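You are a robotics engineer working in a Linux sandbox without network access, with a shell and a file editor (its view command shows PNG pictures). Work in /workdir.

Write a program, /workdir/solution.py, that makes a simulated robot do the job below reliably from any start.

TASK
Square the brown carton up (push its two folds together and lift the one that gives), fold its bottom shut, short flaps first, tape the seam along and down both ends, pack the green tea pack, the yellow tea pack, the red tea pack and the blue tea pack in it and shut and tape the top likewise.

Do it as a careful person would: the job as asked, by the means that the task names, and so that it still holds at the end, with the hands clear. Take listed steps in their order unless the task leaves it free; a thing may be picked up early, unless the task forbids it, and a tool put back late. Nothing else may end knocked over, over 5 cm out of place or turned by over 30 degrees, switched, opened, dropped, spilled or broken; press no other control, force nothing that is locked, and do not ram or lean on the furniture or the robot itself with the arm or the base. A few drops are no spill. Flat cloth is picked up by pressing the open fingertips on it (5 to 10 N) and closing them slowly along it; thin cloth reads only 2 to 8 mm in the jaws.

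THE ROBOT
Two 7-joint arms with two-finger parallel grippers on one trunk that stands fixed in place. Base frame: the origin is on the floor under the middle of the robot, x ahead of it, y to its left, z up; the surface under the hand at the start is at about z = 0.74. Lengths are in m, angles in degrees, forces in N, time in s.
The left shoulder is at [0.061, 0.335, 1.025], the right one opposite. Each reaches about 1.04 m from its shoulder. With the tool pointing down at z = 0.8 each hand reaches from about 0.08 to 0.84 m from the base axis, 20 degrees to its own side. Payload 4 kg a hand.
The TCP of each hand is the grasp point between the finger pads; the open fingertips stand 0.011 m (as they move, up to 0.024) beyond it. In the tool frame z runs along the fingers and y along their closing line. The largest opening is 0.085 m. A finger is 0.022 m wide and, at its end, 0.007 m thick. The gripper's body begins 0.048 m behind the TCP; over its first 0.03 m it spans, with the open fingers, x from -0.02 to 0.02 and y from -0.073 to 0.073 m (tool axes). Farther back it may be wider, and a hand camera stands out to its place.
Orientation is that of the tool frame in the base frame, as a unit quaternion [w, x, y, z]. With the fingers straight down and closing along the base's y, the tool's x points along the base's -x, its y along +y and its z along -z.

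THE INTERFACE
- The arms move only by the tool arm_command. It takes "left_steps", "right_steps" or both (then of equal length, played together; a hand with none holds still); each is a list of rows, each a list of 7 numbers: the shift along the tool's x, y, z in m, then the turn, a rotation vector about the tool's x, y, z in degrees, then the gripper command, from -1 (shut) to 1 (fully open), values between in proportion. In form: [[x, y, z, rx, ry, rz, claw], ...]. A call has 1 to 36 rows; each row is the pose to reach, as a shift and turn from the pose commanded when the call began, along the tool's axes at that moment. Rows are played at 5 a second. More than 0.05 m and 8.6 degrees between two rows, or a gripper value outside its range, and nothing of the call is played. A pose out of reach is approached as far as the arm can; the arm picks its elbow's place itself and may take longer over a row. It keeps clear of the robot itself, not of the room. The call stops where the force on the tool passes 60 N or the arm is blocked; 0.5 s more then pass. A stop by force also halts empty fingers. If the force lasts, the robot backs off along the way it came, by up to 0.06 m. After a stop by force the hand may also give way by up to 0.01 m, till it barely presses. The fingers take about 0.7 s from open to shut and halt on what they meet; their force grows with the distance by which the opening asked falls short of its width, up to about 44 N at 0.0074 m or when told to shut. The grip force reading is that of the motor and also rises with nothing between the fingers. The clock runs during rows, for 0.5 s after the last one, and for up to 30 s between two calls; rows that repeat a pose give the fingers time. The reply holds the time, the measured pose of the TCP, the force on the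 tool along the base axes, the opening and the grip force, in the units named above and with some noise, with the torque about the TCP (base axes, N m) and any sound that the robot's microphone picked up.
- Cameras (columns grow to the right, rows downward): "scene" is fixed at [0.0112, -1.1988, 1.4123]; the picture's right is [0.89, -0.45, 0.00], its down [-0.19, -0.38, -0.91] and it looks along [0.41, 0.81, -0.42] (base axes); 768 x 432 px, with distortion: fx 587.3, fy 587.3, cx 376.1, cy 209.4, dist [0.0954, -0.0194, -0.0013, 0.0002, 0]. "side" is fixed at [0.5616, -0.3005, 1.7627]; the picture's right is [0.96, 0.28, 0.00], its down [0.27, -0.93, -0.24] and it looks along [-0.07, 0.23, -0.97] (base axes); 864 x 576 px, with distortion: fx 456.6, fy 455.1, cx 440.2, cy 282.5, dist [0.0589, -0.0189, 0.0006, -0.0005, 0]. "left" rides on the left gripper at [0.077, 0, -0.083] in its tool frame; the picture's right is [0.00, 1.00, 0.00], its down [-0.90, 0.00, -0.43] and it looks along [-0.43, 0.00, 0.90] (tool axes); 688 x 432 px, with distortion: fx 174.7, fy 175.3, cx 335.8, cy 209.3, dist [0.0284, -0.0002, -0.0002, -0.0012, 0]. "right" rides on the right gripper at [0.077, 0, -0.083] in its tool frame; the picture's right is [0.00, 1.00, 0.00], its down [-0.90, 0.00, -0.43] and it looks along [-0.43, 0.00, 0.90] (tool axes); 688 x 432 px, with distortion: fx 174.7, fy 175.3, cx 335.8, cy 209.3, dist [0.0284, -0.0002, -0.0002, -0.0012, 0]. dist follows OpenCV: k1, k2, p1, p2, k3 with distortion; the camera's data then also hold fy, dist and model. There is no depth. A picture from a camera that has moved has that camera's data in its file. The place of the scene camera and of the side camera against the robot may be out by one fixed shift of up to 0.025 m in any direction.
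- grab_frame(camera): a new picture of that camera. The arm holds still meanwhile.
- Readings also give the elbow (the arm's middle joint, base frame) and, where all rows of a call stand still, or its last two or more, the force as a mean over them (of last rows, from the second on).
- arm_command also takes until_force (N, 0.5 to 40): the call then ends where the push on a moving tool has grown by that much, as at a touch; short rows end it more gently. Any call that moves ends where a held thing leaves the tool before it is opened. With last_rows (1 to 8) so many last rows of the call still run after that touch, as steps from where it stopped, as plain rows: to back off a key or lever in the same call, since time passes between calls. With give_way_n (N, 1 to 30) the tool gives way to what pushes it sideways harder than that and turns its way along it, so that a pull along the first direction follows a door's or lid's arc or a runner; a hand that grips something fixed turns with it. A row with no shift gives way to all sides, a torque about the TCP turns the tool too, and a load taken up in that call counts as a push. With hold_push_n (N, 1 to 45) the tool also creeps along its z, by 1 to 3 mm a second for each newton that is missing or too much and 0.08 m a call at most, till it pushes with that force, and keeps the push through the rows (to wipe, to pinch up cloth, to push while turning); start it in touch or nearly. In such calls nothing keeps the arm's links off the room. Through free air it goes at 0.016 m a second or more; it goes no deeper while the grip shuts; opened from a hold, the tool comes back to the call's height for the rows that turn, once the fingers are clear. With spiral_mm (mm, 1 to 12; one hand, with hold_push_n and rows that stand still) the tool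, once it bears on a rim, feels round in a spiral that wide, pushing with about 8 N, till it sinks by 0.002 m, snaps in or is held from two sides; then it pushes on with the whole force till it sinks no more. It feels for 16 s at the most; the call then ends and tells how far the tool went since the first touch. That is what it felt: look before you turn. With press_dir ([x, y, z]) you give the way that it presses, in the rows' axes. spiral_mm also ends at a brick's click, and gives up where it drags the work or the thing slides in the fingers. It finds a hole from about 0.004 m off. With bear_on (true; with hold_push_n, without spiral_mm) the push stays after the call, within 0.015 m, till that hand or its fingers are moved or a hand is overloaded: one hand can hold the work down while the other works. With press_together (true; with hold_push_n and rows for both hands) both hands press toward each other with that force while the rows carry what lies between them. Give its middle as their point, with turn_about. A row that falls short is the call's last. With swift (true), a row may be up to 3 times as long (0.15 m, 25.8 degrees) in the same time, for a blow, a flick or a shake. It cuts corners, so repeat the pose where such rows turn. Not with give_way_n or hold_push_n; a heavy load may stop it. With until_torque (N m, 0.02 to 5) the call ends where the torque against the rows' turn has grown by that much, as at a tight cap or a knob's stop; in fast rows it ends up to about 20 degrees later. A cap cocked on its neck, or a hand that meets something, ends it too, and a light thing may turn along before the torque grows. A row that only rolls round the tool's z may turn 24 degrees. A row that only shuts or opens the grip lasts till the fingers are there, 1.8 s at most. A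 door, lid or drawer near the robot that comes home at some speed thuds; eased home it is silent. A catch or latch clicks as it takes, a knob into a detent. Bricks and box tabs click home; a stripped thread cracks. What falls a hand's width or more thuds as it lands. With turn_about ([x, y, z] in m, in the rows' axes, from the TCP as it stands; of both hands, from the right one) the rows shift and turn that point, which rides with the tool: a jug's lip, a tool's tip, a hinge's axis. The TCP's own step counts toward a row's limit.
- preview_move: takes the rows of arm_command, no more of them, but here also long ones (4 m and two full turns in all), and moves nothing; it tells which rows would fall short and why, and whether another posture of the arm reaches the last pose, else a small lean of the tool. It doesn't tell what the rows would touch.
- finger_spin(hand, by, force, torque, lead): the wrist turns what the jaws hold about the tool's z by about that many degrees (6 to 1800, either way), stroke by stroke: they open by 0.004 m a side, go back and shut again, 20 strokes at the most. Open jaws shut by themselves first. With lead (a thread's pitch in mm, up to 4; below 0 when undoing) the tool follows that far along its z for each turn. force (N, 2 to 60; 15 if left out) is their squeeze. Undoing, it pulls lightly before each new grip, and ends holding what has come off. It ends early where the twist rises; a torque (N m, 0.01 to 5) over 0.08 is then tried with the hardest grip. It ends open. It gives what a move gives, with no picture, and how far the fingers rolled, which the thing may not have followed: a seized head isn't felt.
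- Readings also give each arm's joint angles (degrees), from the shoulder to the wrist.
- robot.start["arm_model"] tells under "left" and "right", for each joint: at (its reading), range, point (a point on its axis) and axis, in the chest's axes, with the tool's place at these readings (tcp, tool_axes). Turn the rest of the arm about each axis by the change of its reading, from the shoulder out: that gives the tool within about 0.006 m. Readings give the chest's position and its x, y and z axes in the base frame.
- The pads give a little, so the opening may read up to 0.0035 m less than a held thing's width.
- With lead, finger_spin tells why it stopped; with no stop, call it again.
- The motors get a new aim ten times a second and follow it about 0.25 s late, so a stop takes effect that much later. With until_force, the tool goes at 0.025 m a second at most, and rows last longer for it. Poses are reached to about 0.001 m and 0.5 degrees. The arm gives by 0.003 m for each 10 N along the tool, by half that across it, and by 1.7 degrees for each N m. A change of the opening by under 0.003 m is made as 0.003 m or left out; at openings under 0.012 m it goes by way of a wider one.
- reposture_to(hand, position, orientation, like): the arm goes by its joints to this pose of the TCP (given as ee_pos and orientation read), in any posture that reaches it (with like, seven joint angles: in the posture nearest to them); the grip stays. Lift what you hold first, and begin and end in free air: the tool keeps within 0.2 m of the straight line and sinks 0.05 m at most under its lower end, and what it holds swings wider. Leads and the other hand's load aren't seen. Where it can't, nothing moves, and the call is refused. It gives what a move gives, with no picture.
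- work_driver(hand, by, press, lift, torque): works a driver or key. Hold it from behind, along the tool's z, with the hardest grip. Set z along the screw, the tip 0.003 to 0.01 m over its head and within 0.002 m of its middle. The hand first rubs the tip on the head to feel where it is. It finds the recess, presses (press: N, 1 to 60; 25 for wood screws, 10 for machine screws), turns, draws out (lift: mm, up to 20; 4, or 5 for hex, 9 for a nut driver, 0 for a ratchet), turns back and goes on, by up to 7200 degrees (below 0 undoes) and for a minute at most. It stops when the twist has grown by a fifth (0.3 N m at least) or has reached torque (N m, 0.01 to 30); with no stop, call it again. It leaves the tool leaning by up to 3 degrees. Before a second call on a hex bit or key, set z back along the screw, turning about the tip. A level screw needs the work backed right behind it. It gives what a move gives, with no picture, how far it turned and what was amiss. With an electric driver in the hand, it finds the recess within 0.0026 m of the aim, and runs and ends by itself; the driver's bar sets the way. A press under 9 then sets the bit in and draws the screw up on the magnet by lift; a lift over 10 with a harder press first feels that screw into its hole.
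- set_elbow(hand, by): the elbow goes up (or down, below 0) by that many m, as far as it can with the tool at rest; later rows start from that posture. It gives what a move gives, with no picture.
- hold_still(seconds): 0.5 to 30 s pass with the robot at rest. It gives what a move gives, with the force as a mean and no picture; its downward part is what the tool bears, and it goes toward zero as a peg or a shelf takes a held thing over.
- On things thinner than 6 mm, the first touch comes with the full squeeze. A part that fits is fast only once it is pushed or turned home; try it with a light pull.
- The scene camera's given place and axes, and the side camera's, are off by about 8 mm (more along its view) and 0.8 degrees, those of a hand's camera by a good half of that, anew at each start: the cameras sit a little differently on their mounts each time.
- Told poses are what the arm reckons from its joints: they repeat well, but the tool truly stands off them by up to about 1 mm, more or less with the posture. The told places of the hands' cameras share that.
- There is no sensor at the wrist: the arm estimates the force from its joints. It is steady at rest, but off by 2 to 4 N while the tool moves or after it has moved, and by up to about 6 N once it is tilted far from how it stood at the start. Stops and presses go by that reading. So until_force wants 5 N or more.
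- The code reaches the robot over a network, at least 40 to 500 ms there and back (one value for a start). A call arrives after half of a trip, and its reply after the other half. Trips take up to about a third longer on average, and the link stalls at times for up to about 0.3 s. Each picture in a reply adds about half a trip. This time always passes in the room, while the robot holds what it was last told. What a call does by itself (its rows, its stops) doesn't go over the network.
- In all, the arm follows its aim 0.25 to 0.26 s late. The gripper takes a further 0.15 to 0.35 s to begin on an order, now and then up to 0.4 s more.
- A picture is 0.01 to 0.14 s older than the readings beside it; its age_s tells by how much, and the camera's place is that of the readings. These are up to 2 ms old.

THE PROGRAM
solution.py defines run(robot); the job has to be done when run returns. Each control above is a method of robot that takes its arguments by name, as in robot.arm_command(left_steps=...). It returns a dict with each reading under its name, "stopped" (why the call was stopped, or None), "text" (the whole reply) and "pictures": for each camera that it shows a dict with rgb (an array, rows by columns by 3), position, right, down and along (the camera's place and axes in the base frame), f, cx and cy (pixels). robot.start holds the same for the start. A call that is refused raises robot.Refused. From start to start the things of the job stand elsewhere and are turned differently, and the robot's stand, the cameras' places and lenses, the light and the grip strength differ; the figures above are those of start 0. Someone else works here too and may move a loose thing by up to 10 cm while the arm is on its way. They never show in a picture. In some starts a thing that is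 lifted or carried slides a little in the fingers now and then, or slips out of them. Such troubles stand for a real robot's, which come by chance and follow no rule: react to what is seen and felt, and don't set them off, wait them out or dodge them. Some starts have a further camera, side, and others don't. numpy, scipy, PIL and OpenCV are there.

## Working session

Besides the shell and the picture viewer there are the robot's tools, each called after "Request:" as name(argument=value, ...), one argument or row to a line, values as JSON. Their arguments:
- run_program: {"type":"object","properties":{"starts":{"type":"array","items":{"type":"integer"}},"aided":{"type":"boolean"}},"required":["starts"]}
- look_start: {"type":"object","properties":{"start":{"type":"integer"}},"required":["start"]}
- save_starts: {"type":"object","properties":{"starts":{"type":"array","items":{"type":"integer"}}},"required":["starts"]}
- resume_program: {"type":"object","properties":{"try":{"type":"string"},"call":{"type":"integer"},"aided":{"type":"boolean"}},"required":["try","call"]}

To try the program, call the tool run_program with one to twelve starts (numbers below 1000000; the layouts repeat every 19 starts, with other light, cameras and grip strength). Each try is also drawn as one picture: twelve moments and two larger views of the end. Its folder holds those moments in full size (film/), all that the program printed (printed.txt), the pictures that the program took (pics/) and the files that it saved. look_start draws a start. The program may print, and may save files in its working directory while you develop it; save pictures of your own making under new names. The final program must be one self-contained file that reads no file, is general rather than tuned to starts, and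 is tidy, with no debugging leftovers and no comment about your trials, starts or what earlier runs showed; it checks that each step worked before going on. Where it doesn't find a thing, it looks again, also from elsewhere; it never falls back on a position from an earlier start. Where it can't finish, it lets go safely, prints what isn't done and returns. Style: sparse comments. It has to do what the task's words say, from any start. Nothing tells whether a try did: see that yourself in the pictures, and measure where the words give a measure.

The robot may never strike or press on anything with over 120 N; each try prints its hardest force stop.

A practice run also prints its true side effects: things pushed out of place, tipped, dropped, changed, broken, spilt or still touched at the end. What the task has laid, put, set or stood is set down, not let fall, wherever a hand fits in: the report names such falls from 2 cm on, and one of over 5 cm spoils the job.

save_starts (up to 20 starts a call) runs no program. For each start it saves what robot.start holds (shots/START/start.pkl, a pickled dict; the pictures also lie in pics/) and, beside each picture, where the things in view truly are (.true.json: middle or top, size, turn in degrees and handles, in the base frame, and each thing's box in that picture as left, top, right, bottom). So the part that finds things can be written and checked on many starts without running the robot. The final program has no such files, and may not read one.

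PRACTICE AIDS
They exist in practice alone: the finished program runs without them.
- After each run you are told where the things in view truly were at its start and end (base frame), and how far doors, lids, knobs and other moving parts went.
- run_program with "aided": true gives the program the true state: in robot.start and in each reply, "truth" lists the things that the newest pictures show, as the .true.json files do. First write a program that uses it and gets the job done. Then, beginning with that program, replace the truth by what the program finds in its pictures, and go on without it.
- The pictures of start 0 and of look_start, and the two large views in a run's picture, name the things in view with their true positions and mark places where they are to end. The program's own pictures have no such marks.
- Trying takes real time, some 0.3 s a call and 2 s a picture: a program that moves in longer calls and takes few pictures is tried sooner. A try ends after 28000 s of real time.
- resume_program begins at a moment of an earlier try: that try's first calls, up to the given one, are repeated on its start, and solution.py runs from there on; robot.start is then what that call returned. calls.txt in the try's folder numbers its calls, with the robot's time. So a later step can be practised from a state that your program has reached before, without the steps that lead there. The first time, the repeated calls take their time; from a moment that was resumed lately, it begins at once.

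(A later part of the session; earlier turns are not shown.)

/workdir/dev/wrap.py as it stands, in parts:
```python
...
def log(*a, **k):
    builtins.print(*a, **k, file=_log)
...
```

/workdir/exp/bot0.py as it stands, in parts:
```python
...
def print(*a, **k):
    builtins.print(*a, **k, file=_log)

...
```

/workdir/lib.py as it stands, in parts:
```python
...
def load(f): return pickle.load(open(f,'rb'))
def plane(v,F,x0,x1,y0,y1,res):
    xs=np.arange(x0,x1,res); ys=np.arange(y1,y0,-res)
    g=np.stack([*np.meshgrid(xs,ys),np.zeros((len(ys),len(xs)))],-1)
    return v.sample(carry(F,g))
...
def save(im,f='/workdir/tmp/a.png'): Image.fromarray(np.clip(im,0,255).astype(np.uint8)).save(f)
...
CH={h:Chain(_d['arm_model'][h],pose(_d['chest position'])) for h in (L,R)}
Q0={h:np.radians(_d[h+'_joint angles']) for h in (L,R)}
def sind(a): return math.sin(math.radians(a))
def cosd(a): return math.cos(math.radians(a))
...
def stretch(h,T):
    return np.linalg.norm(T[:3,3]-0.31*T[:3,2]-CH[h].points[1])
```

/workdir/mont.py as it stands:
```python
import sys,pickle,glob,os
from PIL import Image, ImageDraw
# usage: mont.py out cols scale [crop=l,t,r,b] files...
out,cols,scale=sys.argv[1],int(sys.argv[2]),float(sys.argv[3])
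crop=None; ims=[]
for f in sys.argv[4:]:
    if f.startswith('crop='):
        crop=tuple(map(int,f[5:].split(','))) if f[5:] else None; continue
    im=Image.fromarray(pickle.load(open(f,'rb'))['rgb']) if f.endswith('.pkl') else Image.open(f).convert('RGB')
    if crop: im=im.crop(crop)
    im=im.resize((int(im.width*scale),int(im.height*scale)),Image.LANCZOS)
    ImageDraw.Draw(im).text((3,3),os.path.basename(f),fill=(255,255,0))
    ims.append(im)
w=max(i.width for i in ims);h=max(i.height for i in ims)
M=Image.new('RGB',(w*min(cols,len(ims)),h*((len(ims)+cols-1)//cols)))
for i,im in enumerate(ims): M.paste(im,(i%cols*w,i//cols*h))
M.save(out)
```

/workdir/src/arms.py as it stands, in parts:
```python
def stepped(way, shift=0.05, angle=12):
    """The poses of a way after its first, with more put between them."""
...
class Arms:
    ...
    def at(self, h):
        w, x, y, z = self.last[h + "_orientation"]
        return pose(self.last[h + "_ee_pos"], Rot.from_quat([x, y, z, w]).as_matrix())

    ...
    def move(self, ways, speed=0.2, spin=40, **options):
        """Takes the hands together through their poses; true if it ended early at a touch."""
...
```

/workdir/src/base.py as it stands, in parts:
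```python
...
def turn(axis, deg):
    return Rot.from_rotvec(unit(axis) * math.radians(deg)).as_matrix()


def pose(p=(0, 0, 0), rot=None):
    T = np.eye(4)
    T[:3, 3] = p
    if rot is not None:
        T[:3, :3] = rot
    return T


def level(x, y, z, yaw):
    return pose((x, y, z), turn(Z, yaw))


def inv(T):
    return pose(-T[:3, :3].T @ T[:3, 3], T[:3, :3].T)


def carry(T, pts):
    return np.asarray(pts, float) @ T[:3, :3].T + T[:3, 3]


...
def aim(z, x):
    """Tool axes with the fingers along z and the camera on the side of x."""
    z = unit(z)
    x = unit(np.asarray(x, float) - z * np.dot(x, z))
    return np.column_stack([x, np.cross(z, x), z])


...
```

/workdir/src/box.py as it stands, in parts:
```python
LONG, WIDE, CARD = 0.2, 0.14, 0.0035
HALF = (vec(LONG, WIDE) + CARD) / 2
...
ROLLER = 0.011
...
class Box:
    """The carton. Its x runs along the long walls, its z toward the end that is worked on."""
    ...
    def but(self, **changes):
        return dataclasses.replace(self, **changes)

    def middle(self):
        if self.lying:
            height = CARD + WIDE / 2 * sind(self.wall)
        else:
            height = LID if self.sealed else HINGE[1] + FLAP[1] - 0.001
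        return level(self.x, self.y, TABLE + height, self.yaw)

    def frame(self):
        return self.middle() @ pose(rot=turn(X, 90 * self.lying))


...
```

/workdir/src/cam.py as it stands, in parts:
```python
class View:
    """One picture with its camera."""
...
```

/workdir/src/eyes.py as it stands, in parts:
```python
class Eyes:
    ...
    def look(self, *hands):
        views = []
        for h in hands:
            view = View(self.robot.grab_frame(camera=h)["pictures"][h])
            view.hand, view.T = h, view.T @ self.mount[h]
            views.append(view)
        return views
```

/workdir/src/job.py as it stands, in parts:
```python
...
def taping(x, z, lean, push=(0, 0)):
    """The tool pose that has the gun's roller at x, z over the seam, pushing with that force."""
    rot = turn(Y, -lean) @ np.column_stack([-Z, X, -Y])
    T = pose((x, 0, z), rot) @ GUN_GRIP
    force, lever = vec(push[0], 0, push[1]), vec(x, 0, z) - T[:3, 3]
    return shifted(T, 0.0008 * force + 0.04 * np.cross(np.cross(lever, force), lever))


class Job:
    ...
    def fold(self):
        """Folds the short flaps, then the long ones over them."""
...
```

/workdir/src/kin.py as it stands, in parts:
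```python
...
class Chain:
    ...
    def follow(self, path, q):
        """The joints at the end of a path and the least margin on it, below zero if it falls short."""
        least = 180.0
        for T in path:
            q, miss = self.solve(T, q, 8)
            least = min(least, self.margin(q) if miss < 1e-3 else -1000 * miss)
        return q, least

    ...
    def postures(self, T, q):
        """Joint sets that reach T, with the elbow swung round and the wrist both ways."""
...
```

```bash
cd /workdir && ./lg . "^167" | grep  "set_down:[234]\|stow:27\|==\|Troub\|Error\|thud" | sed 's/ f.90 90 90 90.//' | cut -c1-120 | head -40; ./lg | tail -16 | cut -c1-220 | head -5;  python3 mont.py tmp/a.png 2 1 last/v111.pkl last/v112.pkl $(ls last/v12[0-6].pkl)
```

```text
176 [372] set_down:2 R:e4,1,18 F-3,-2,39 g75.2 | 0.456 -0.252 y-95.5 w90.2 f[-1 -5 1 1]
177 [373] set_down:3 R:e4,-1,36 F-3,-2,10 g74.8 | 0.455 -0.253 y-95.7 w90.2 f[-1 -4 1 1] >stopped in row 3 (right hand):
178 [375] set_down:4 R:F-1,0,0 g81.9 | 0.455 -0.255 y-95.7 w90.2 f[-1 -4 1 1]
191 [424] set_down:2 L:F-1,-1,-2 g69.3 | 0.455 -0.259 y-95.7 w90.2 f[-1 -1 1 0]
192 [427] set_down:3 L:e0,0,3 F-1,-1,0 g69.3 | 0.455 -0.259 y-95.7 w90.2 f[-1 -1 1 0] >stopped in row 6 (left hand): the
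193 [428] set_down:4 L:F-1,-1,-1 g82.7 | 0.455 -0.259 y-95.7 w90.2 f[-1 -1 1 0]
207 [451] set_down:2 R:F0,2,-2 g69.3 | 0.455 -0.259 y-95.7 w90.2 f[-1 -1 1 0]
208 [453] set_down:3 R:e0,0,5 F-1,1,2 g69.3 | 0.455 -0.259 y-95.7 w90.2 f[-1 -1 2 0] >stopped in row 6 (right hand): the
209 [454] set_down:4 R:F-1,0,1 g82.7 | 0.455 -0.259 y-95.7 w90.2 f[-3 -1 1 0]
212 [459] stow:27 R:F-1,3,-2 g0.0 | 0.455 -0.257 y-96.3 w90.2 f[-2 -1 1 0]
227 [486] set_down:2 R:F-1,0,-2 g69.3 | 0.455 -0.257 y-96.4 w90.2 f[-2 -1 1 0]
228 [488] set_down:3 R:e0,0,5 F-1,0,1 g69.3 | 0.455 -0.257 y-96.4 w90.2 f[-2 -1 2 0] >stopped in row 6 (right hand): the
229 [489] set_down:4 R:F-1,0,0 g82.7 | 0.455 -0.257 y-96.4 w90.2 f[-2 -1 1 0]
== 12 fold cpu 13
== 13 to_tape cpu 14
247 [537] fold:35 L:F0,-4,2 g27.9 | 0.451 -0.257 y-96.8 w90.2 f[89 89 37 83]
248 [538] fold:36 R:F-1,2,0 g85.3 | 0.451 -0.257 y-96.8 w90.2 f[86 86 37 42]
249 [540] fold:38 L:F-1,-4,1 g27.9 R:F0,1,-1 g85.3 | 0.451 -0.257 y-96.8 w90.2 f[86 86 37 42]
== 13 to_tape cpu 14
250 [542] approach:4 L:F1,-4,1 g27.9 | 0.451 -0.257 y-96.8 w90.2 f[86 86 37 42]
```

View /workdir/tmp/a.png

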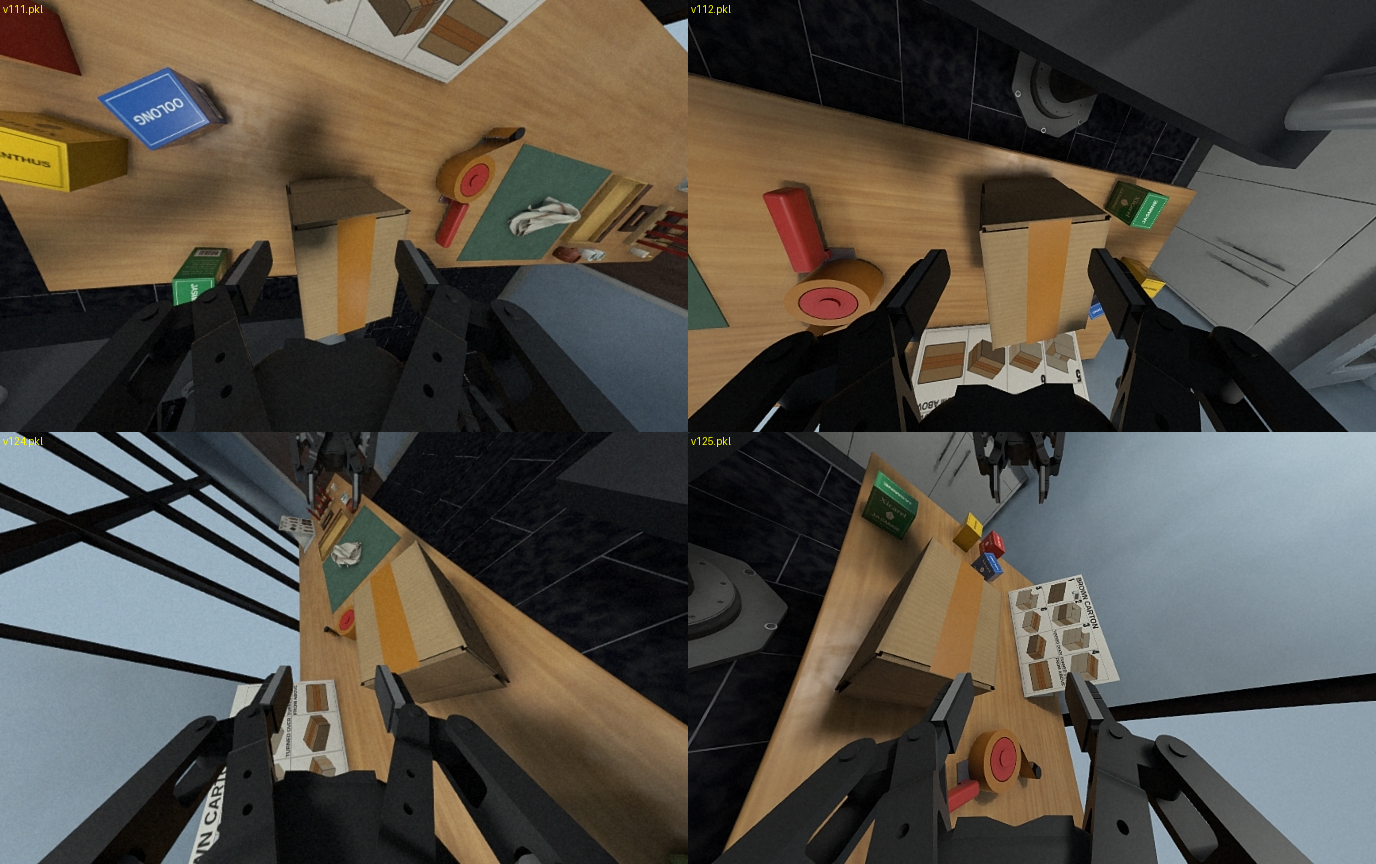

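```bash
cd /workdir && ./lg | tail -2 | cut -c1-300; cat >> lib.py <<'E'
exec(open('/workdir/src/box.py').read())
def ends(f,res=0.0005):
    p=load(f); v=View(p); B=Box(**p['guess']).frame(); s=1 if carry(inv(B),v.T[:3,3])[0]>0 else -1
    F=B@pose((s*0.1035,0,0),np.column_stack([s*Y,Z,s*X]))
    return plane(v,F,-.085,.085,-.06,.07,res)
E
./py - <<'E'
from lib import *
fs=[f'last/v{n}.pkl' for n in (111,112,124,125)]+sorted(glob.glob('last/v13[0-6].pkl'))
ims=[np.clip(ends(f)*1.6,0,255) for f in fs]
save(np.vstack([np.hstack(ims[0::2]),np.hstack(ims[1::2])]))
E
```

```text
Refused: it found no way there; nothing moved
```

View /workdir/tmp/a.png

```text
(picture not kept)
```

```bash
cd /workdir && cat > dev/probe.py <<'E'

def probe(job):
    arms = job.arms
    arms.aim = {h: arms.at(h) for h in (L, R)}
    arms.opening = {L: 0.075, R: 0}
    job.box = job.box.but(x=0.461, y=-0.201, yaw=-162.6)
    S = job.box.middle() @ level(0, 0, 0, 180)
    wall = HALF[0] + CARD / 2 + ROLLER
    for lean in (-2, -12, -22):
        for f in (6, 10, 14):
            log("--", lean, f)
            arms.move({R: [S @ taping(wall + 0.005, 0, lean), S @ taping(wall, 0, lean, (-f, 0)), S @ taping(wall, 0.025, lean, (-f, 0))]}, 0.04)
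            if "rip" in arms.heard: break
        job.eyes.look(R)
        if "rip" in arms.heard: break
E
./mk aid=1 edge=0.33 run=39 first=7 probe=93
```

```text
resume runs/039_start18 call 79
```

Request:
resume_program(
  try="039_start18",
  call=93,
  aided=true,
)

```text
start 18: the program ran to its end; ended at 188 s after 4 calls; force stops 0; side effects: carton back bottom is still touched; carton front bottom is still touched; tape gun is still touched; picture: runs/040_start18/film.png
truly, at the start (base frame, m): brown carton middle [0.495, -0.165, 0.742], turned -99.0 degrees; tea pack middle [0.347, 0.006, 0.78], turned -178.0 degrees; brown carton inside top [0.451, -0.158, 0.813], turned -99.0 degrees; tea pack middle [0.53, 0.144, 0.78], turned -96.0 degrees; tea pack middle [0.633, 0.176, 0.78], turned -82.0 degrees; tea pack middle [0.605, 0.039, 0.78], turned 132.0 degrees; brown carton left bottom flap middle [0.418, -0.123, 0.748], turned to 0.0 degrees (shut 90.0, open 0.0); brown carton front bottom flap middle [0.409, -0.152, 0.742], turned to 0.0 degrees (shut 90.0, open 0.0); brown carton left wall middle [0.499, -0.135, 0.748], turned to 2.0 degrees (shut 90.0, open 0.0); brown carton back bottom flap middle [0.388, -0.29, 0.751], turned to 0.0 degrees (shut 90.0, open 0.0); brown carton back wall middle [0.473, -0.303, 0.751], turned to 178.0 degrees (shut 90.0, open 0.0); brown carton left top flap middle [0.581, -0.148, 0.748], turned to 0.0 degrees (shut 90.0, open 0.0); brown carton front top flap middle [0.58, -0.179, 0.742], turned to 0.0 degrees (shut 90.0, open 0.0); brown carton back top flap middle [0.558, -0.317, 0.751], turned to 0.0 degrees (shut 90.0, open 0.0)
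truly, at the end (base frame, m): brown carton middle [0.437, -0.134, 0.863], turned -163.0 degrees; tea pack middle [0.347, 0.006, 0.78], turned -178.0 degrees; brown carton inside top [0.457, -0.202, 0.908], turned -163.0 degrees; tea pack middle [0.53, 0.144, 0.78], turned -96.0 degrees; tea pack middle [0.633, 0.176, 0.78], turned -82.0 degrees; tea pack middle [0.605, 0.039, 0.78], turned 132.0 degrees; brown carton back bottom flap middle [0.468, -0.237, 0.914], turned to 90.3 degrees (shut 90.0, open 0.0); red tape gun middle [0.6, -0.155, 1.029], turned 54.0 degrees; brown carton front bottom flap middle [0.446, -0.168, 0.914], turned to 90.3 degrees (shut 90.0, open 0.0); brown carton back wall middle [0.479, -0.271, 0.863], turned to 90.2 degrees (shut 90.0, open 0.0); brown carton left bottom flap middle [0.52, -0.183, 0.912], turned to 90.0 degrees (shut 90.0, open 0.0); brown carton back top flap middle [0.481, -0.269, 0.777], turned to 1.6 degrees (shut 90.0, open 0.0); brown carton front top flap middle [0.439, -0.133, 0.777], turned to 0.4 degrees (shut 90.0, open 0.0); brown carton left wall middle [0.555, -0.172, 0.866], turned to 89.9 degrees (shut 90.0, open 0.0); brown carton left top flap middle [0.557, -0.172, 0.783], turned to -0.0 degrees (shut 90.0, open 0.0); carton leaflet middle [0.864, -0.14, 0.873], turned -85.0 degrees
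truly, parts that move: brown carton left bottom flap turns from 90 (shut) to 0 (open) degrees: 0 at the start, 0 to 90 on the way, 90 at the end; brown carton front bottom flap turns from 90 (shut) to 0 (open) degrees: 0 at the start, -0.4 to 90.3 on the way, 90.3 at the end; brown carton left wall turns from 90 (shut) to 0 (open) degrees: 2 at the start, 2 to 135 on the way, 89.9 at the end; brown carton back bottom flap turns from 90 (shut) to 0 (open) degrees: 0 at the start, 0 to 90.3 on the way, 90.3 at the end; brown carton back wall turns from 90 (shut) to 0 (open) degrees: 178 at the start, 45 to 178 on the way, 90.2 at the end; brown carton left top flap turns from 90 (shut) to 0 (open) degrees: 0 at the start, 0 to 0 on the way, -0 at the end; brown carton front top flap turns from 90 (shut) to 0 (open) degrees: 0 at the start, 0 to 2.2 on the way, 0.4 at the end; brown carton back top flap turns from 90 (shut) to 0 (open) degrees: 0 at the start, -0.5 to 3.2 on the way, 1.6 at the end
```

```bash
cd /workdir && ./lg . | sed 's/ f.90 90 90 90.//' | cut -c1-140; python3 mont.py tmp/a.png 2 1 last/v*.pkl last/film/11*
```

```text
runs/040_start18
-- -2 6
94 [181]  R:e3,-1,1 F2,1,-9 g22.5 | 0.459 -0.202 y-162.8 w89.9 f[90 86 90 90]
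-- -2 10
95 [184]  R:e3,0,0 F2,3,-11 g23.1 | 0.458 -0.202 y-162.9 w89.9 f[90 86 90 90]
-- -2 14
96 [188]  R:e3,0,1 F3,1,-10 g24.4 | 0.458 -0.202 y-162.8 w89.8 f[90 86 90 90] >heard: rip
```

View /workdir/tmp/a.png

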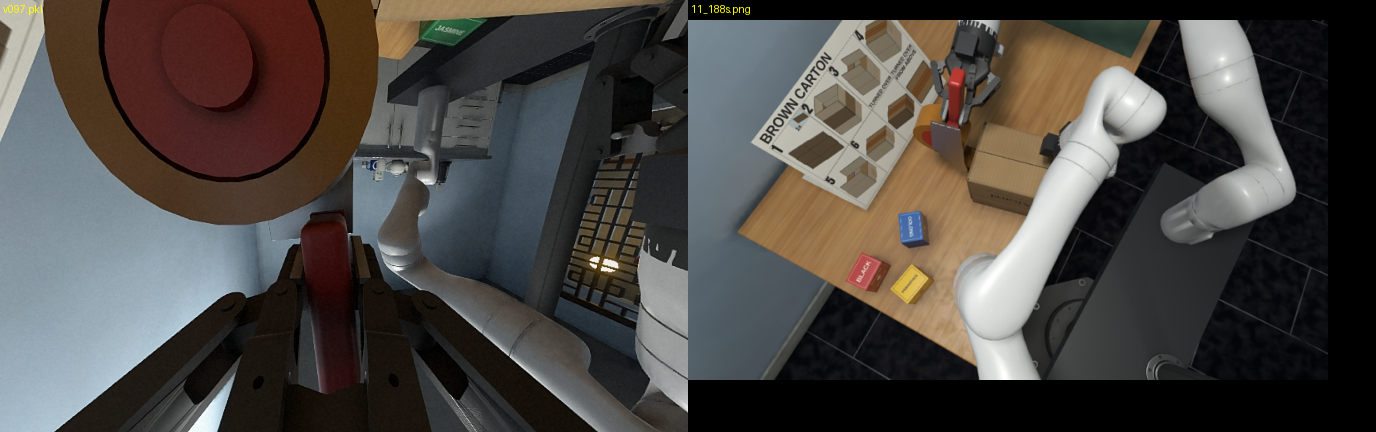

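```bash
cd /workdir
cat > dev/tapesearch.py <<'E'
from lib import *
exec(open('/workdir/src/arms.py').read())
import sys
from multiprocessing import Pool
def way(beta,far,near,rf,rn,gx=-0.183):
    G=pose((gx,0.031,0.004),turn(Y,-beta)@aim(-Z,X))
    def t(x,z,lean,tw=0,rho=0):
        T=pose((x,0,z),turn(X,rho)@turn(Y,-lean)@np.column_stack([-Z,X,-Y]))@G
        return pose(T[:3,3],turn(Y,-tw)@T[:3,:3])
    return [t(.11,0,far,-7,rf),t(.11,.07,far,-7,rf),t(.09,.063,0),t(.02,.063,-10),t(-.04,.063,15),t(-.118,.063,near,0,rn),t(-.11,.045,near,6,rn),t(-.11,0,near,6,rn)]
def margin(w):
    ch=CH[R]; path=w[:1]+stepped(w)
    d=[stretch(R,T) for T in path]
    if max(d)>.73 or min(d)<.25: return -1000*max(max(d)-.73,.25-min(d))-10
    best=-9
    for q in ch.postures(w[0],Q0[R])[::2]+ch.postures(w[0],Q0[R])[1::4]:
        if ch.margin(q)>best: best=max(best,ch.follow(path,q)[1])
    return best
def job(a):
    cfg,D=a; out=[]
    w=way(*cfg)
    for dy in range(-16,25,4):
        out.append((min(margin([level(0.057+D*cosd(12),-.335+D*sind(12),.74+h,12+dy)@T for T in w]) for h in (.1215,.052)),dy))
    m,dy=max(out); return '%4d@%3d'%(m,dy)
if __name__=='__main__':
    Ds=(.3,.34,.38,.42,.46)
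    print(' '*26,Ds)
    with Pool(2) as p:
        for cfg in eval(sys.argv[1]): print('%-26s'%(cfg,),*p.map(job,[(cfg,D) for D in Ds]),flush=True)
E
time ./py dev/tapesearch.py "[(13,-5,46,0,0),(13,-20,46,0,0),(25,-5,46,0,0),(25,-15,46,0,0),(25,-15,46,0,10),(25,-15,46,-10,10),(35,-5,46,0,0),(35,-5,46,0,15),(35,-10,46,-10,20)]"
```

```text
                           (0.3, 0.34, 0.38, 0.42, 0.46)
(13, -5, 46, 0, 0)           20@  8   18@  4   19@  4   18@  0   17@ -4
(13, -20, 46, 0, 0)          17@  4   14@  4   12@  0   10@ -4    7@-12
(25, -5, 46, 0, 0)           17@  8   15@  8   15@  4   12@  0    8@ -4
(25, -15, 46, 0, 0)          13@  4   11@  4    7@  0  -10@ -4  -32@-12
(25, -15, 46, 0, 10)         16@  0   13@  0   11@ -4    8@ -8  -18@-12
(25, -15, 46, -10, 10)       17@  4   15@  0   12@ -4    8@ -8  -24@-12
(35, -5, 46, 0, 0)           14@ 12   12@  8    9@  4    6@  0  -17@ -4
(35, -5, 46, 0, 15)          18@  4   15@  0   13@  0   11@ -4    6@ -8
(35, -10, 46, -10, 20)       16@  4   14@  0   11@ -4    6@ -8  -25@-12
real	0m52.611s
user	1m35.662s
sys	0m0.271s
```

```bash
cd /workdir && ./py - <<'E'
from lib import *
import re
last=None
for f in sorted(glob.glob('runs/039_start18/v*.pkl')):
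    p=load(f); s=' '.join('%4d'%a for h in (L,R) for a in [*np.degrees(p['joints'][h]),9999]).replace('9999','|')
    if s!=last: print(f[-7:-4],'%-12s'%p['step'],s)
    last=s
E
```

```text
026 2 open_up      15   46  -43   67   26   71   44 |  -32   27  -43  102   36   67   54 |
034 3 square_up    28   49  -38   59   28   79   33 |  -53   30  -35   96   -2   63   17 |
046 4 roll          9   46  -38  118   27  -37   70 |  -99   78  -80  101    7   57  145 |
055 5 fold        -15   67  -84   88   18   32   55 |  -31   16  -34   91    9   75  -11 |
073 6 to_tape      40   42  -65   79   72   67 -112 |  -15   39  -32   56   11   96  -18 |
081 7 tape         45   60  -84   42   80  107   76 |  -23   20  -21   86   -8   75  -65 |
089 7 tape         43   67  -78   50   77   98   71 |  -67   52  -71   97   55   57  -11 |
111 7 tape         15   54  -62   54   43   75  -79 |  -47   68 -123  110   50  100  120 |
114 8 to_roll      -7   61  -97   81   44   70   -9 |  -41   26  -48   84    3   75  -76 |
124 9 roll         42   24   16  121   60  -53   19 | -107   68  -89  111   -2   53  140 |
133 10 roll        45   39   22  123   51  -67   29 | -103   73  -77  113    0   46  151 |
148 11 fill        46   34   99   95  146  -90 -124 |    9   51  -70  101 -127  -67   -3 |
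154 11 fill        46   34   99   95  146  -90 -124 |  -28   29  -59   87 -154  -77  -41 |
168 11 fill        46   34   99   95  146  -90 -124 |   42   59   -8   43    7   78  -54 |
174 11 fill        46   34   99   95  146  -90 -124 |  -35   25  -55   90   21   76  149 |
186 11 fill        -8   59  -59   66 -130  -78  127 |  -27    9  -16   94    2   76   10 |
199 11 fill       -65   45 -103   92 -135  -97  143 |    8   34  -36  103   25   51   33 |
205 11 fill       -65   45 -103   92 -135  -97  143 |    0   12  -19   97    4   70  -25 |
219 11 fill       -65   45 -103   92 -135  -97  143 |   52   64   58   48  -50   86 -150 |
225 11 fill       -65   45 -103   92 -135  -97  143 |   44   10   44  102   -7   70   -3 |
235 12 fold        23   42    7   96   96  -68  -45 |   31   20   45  101  -16   64   12 |
```

```bash
cd /workdir && ls && wc -l src/*.py dev/*.py && cat mk && cat src/base.py src/box.py
```

```text
__pycache__
dev
exp
last
lg
lib.py
mk
mont.py
old_src
pics
py
runs
shots
solution.py
src
start0
summ.py
tmp
  127 src/arms.py
  100 src/base.py
   54 src/box.py
   38 src/cam.py
   16 src/eyes.py
  386 src/job.py
  111 src/kin.py
   64 dev/mock.py
   15 dev/probe.py
   29 dev/tapesearch.py
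  179 dev/wrap.py
 1119 total
#!/usr/bin/env python3
"""./mk [aid=1] [edge=.3] [last=N] [run=NNN first=N]   or   ./mk final"""
import sys,glob,base64,pickle,py_compile,os
os.chdir('/workdir')
parts=[p for p in ['base','kin','arms','box','cam','eyes','see','room','job'] if os.path.exists(f'src/{p}.py')]
src=''.join(open(f'src/{p}.py').read() for p in parts)
if sys.argv[1:]!=['final']:
    dev={k:(v if k=='run' else eval(v)) for k,v in (a.split('=') for a in sys.argv[1:])}
    if 'run' in dev:
        d=glob.glob(f"runs/{int(dev['run']):03d}_*")[0]; raw=open(f"{d}/state{dev['first']:02d}.pkl",'rb').read()
        dev['state']=base64.b64encode(raw).decode(); print('resume',d,'call',pickle.loads(raw)['calls'])
    if dev.get('probe'): src+=open('dev/probe.py').read()
    src+=open('dev/wrap.py').read()+f'\nDEV = {dev!r}\n'
open('solution.py','w').write(src); py_compile.compile('solution.py',doraise=True)
import dataclasses
import math
import re

import cv2
import numpy as np
from scipy import ndimage, optimize
from scipy.spatial.transform import Rotation as Rot

L, R = "left", "right"
X, Y, Z = np.eye(3)
SIDES = ((L, -1), (R, 1))
TABLE, OPEN = 0.74, 0.085


class Trouble(Exception):
    """A step did not go as planned."""


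def vec(*a):
    return np.array(a, float)


def sind(deg):
    return math.sin(math.radians(deg))


def cosd(deg):
    return math.cos(math.radians(deg))


def wrap(deg, period=360):
    return (deg + period / 2) % period - period / 2


def bearing(v):
    return math.degrees(math.atan2(v[1], v[0]))


def unit(v):
    return np.asarray(v, float) / np.linalg.norm(v)


def turn(axis, deg):
    return Rot.from_rotvec(unit(axis) * math.radians(deg)).as_matrix()


def pose(p=(0, 0, 0), rot=None):
    T = np.eye(4)
    T[:3, 3] = p
    if rot is not None:
        T[:3, :3] = rot
    return T


def level(x, y, z, yaw):
    return pose((x, y, z), turn(Z, yaw))


def inv(T):
    return pose(-T[:3, :3].T @ T[:3, 3], T[:3, :3].T)


def carry(T, pts):
    return np.asarray(pts, float) @ T[:3, :3].T + T[:3, 3]


def shifted(T, d):
    return pose(T[:3, 3] + d, T[:3, :3])


def about(point, axis, deg):
    rot = turn(axis, deg)
    return pose(np.asarray(point, float) - rot @ np.asarray(point, float), rot)


def aim(z, x):
    """Tool axes with the fingers along z and the camera on the side of x."""
    z = unit(z)
    x = unit(np.asarray(x, float) - z * np.dot(x, z))
    return np.column_stack([x, np.cross(z, x), z])


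def tool_at(point, rot, local):
    """The pose with these axes that puts its own point `local` on `point`."""
    return pose(np.asarray(point, float) - rot @ np.asarray(local, float), rot)


def rotvec(rot):
    return Rot.from_matrix(rot).as_rotvec()


def apart(A, B):
    return (np.linalg.norm(A[:3, 3] - B[:3, 3]),
            math.degrees(np.linalg.norm(rotvec(A[:3, :3].T @ B[:3, :3]))))


def blend(A, B, t):
    rot = A[:3, :3] @ Rot.from_rotvec(t * rotvec(A[:3, :3].T @ B[:3, :3])).as_matrix()
    return pose(A[:3, 3] * (1 - t) + B[:3, 3] * t, rot)


LONG, WIDE, CARD = 0.2, 0.14, 0.0035
HALF = (vec(LONG, WIDE) + CARD) / 2
HINGE, FLAP = (0.047, 0.0505), (0.07, 0.072)
LID = HINGE[1] + CARD / 2
PACK = (0.07, 0.052, 0.08)
COLOURS = ("green", "yellow", "red", "blue")
ROLLER = 0.011


@dataclasses.dataclass
class Box:
    """The carton. Its x runs along the long walls, its z toward the end that is worked on."""

    x: float
    y: float
    yaw: float
    wall: float = 2
    flaps: tuple = (0, 0, 0, 0)
    lying: bool = True
    sealed: bool = False

    def but(self, **changes):
        return dataclasses.replace(self, **changes)

    def middle(self):
        if self.lying:
            height = CARD + WIDE / 2 * sind(self.wall)
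        else:
            height = LID if self.sealed else HINGE[1] + FLAP[1] - 0.001
        return level(self.x, self.y, TABLE + height, self.yaw)

    def frame(self):
        return self.middle() @ pose(rot=turn(X, 90 * self.lying))


@dataclasses.dataclass
class Pack:
    """A tea pack, with its sizes along its own level axes and upward."""

    x: float
    y: float
    yaw: float
    size: tuple = PACK
    floor: float = TABLE

    def top(self):
        return level(self.x, self.y, self.floor + self.size[2], self.yaw)


def flap_frame(i, angle):
    """On the hinge of flap i (-x, +x, -y, +y): z runs up the flap, x out of its outer face."""
    return level(0, 0, 0, (180, 0, -90, 90)[i]) @ pose((HALF[i // 2], 0, HINGE[i // 2]), turn(Y, -angle))
```

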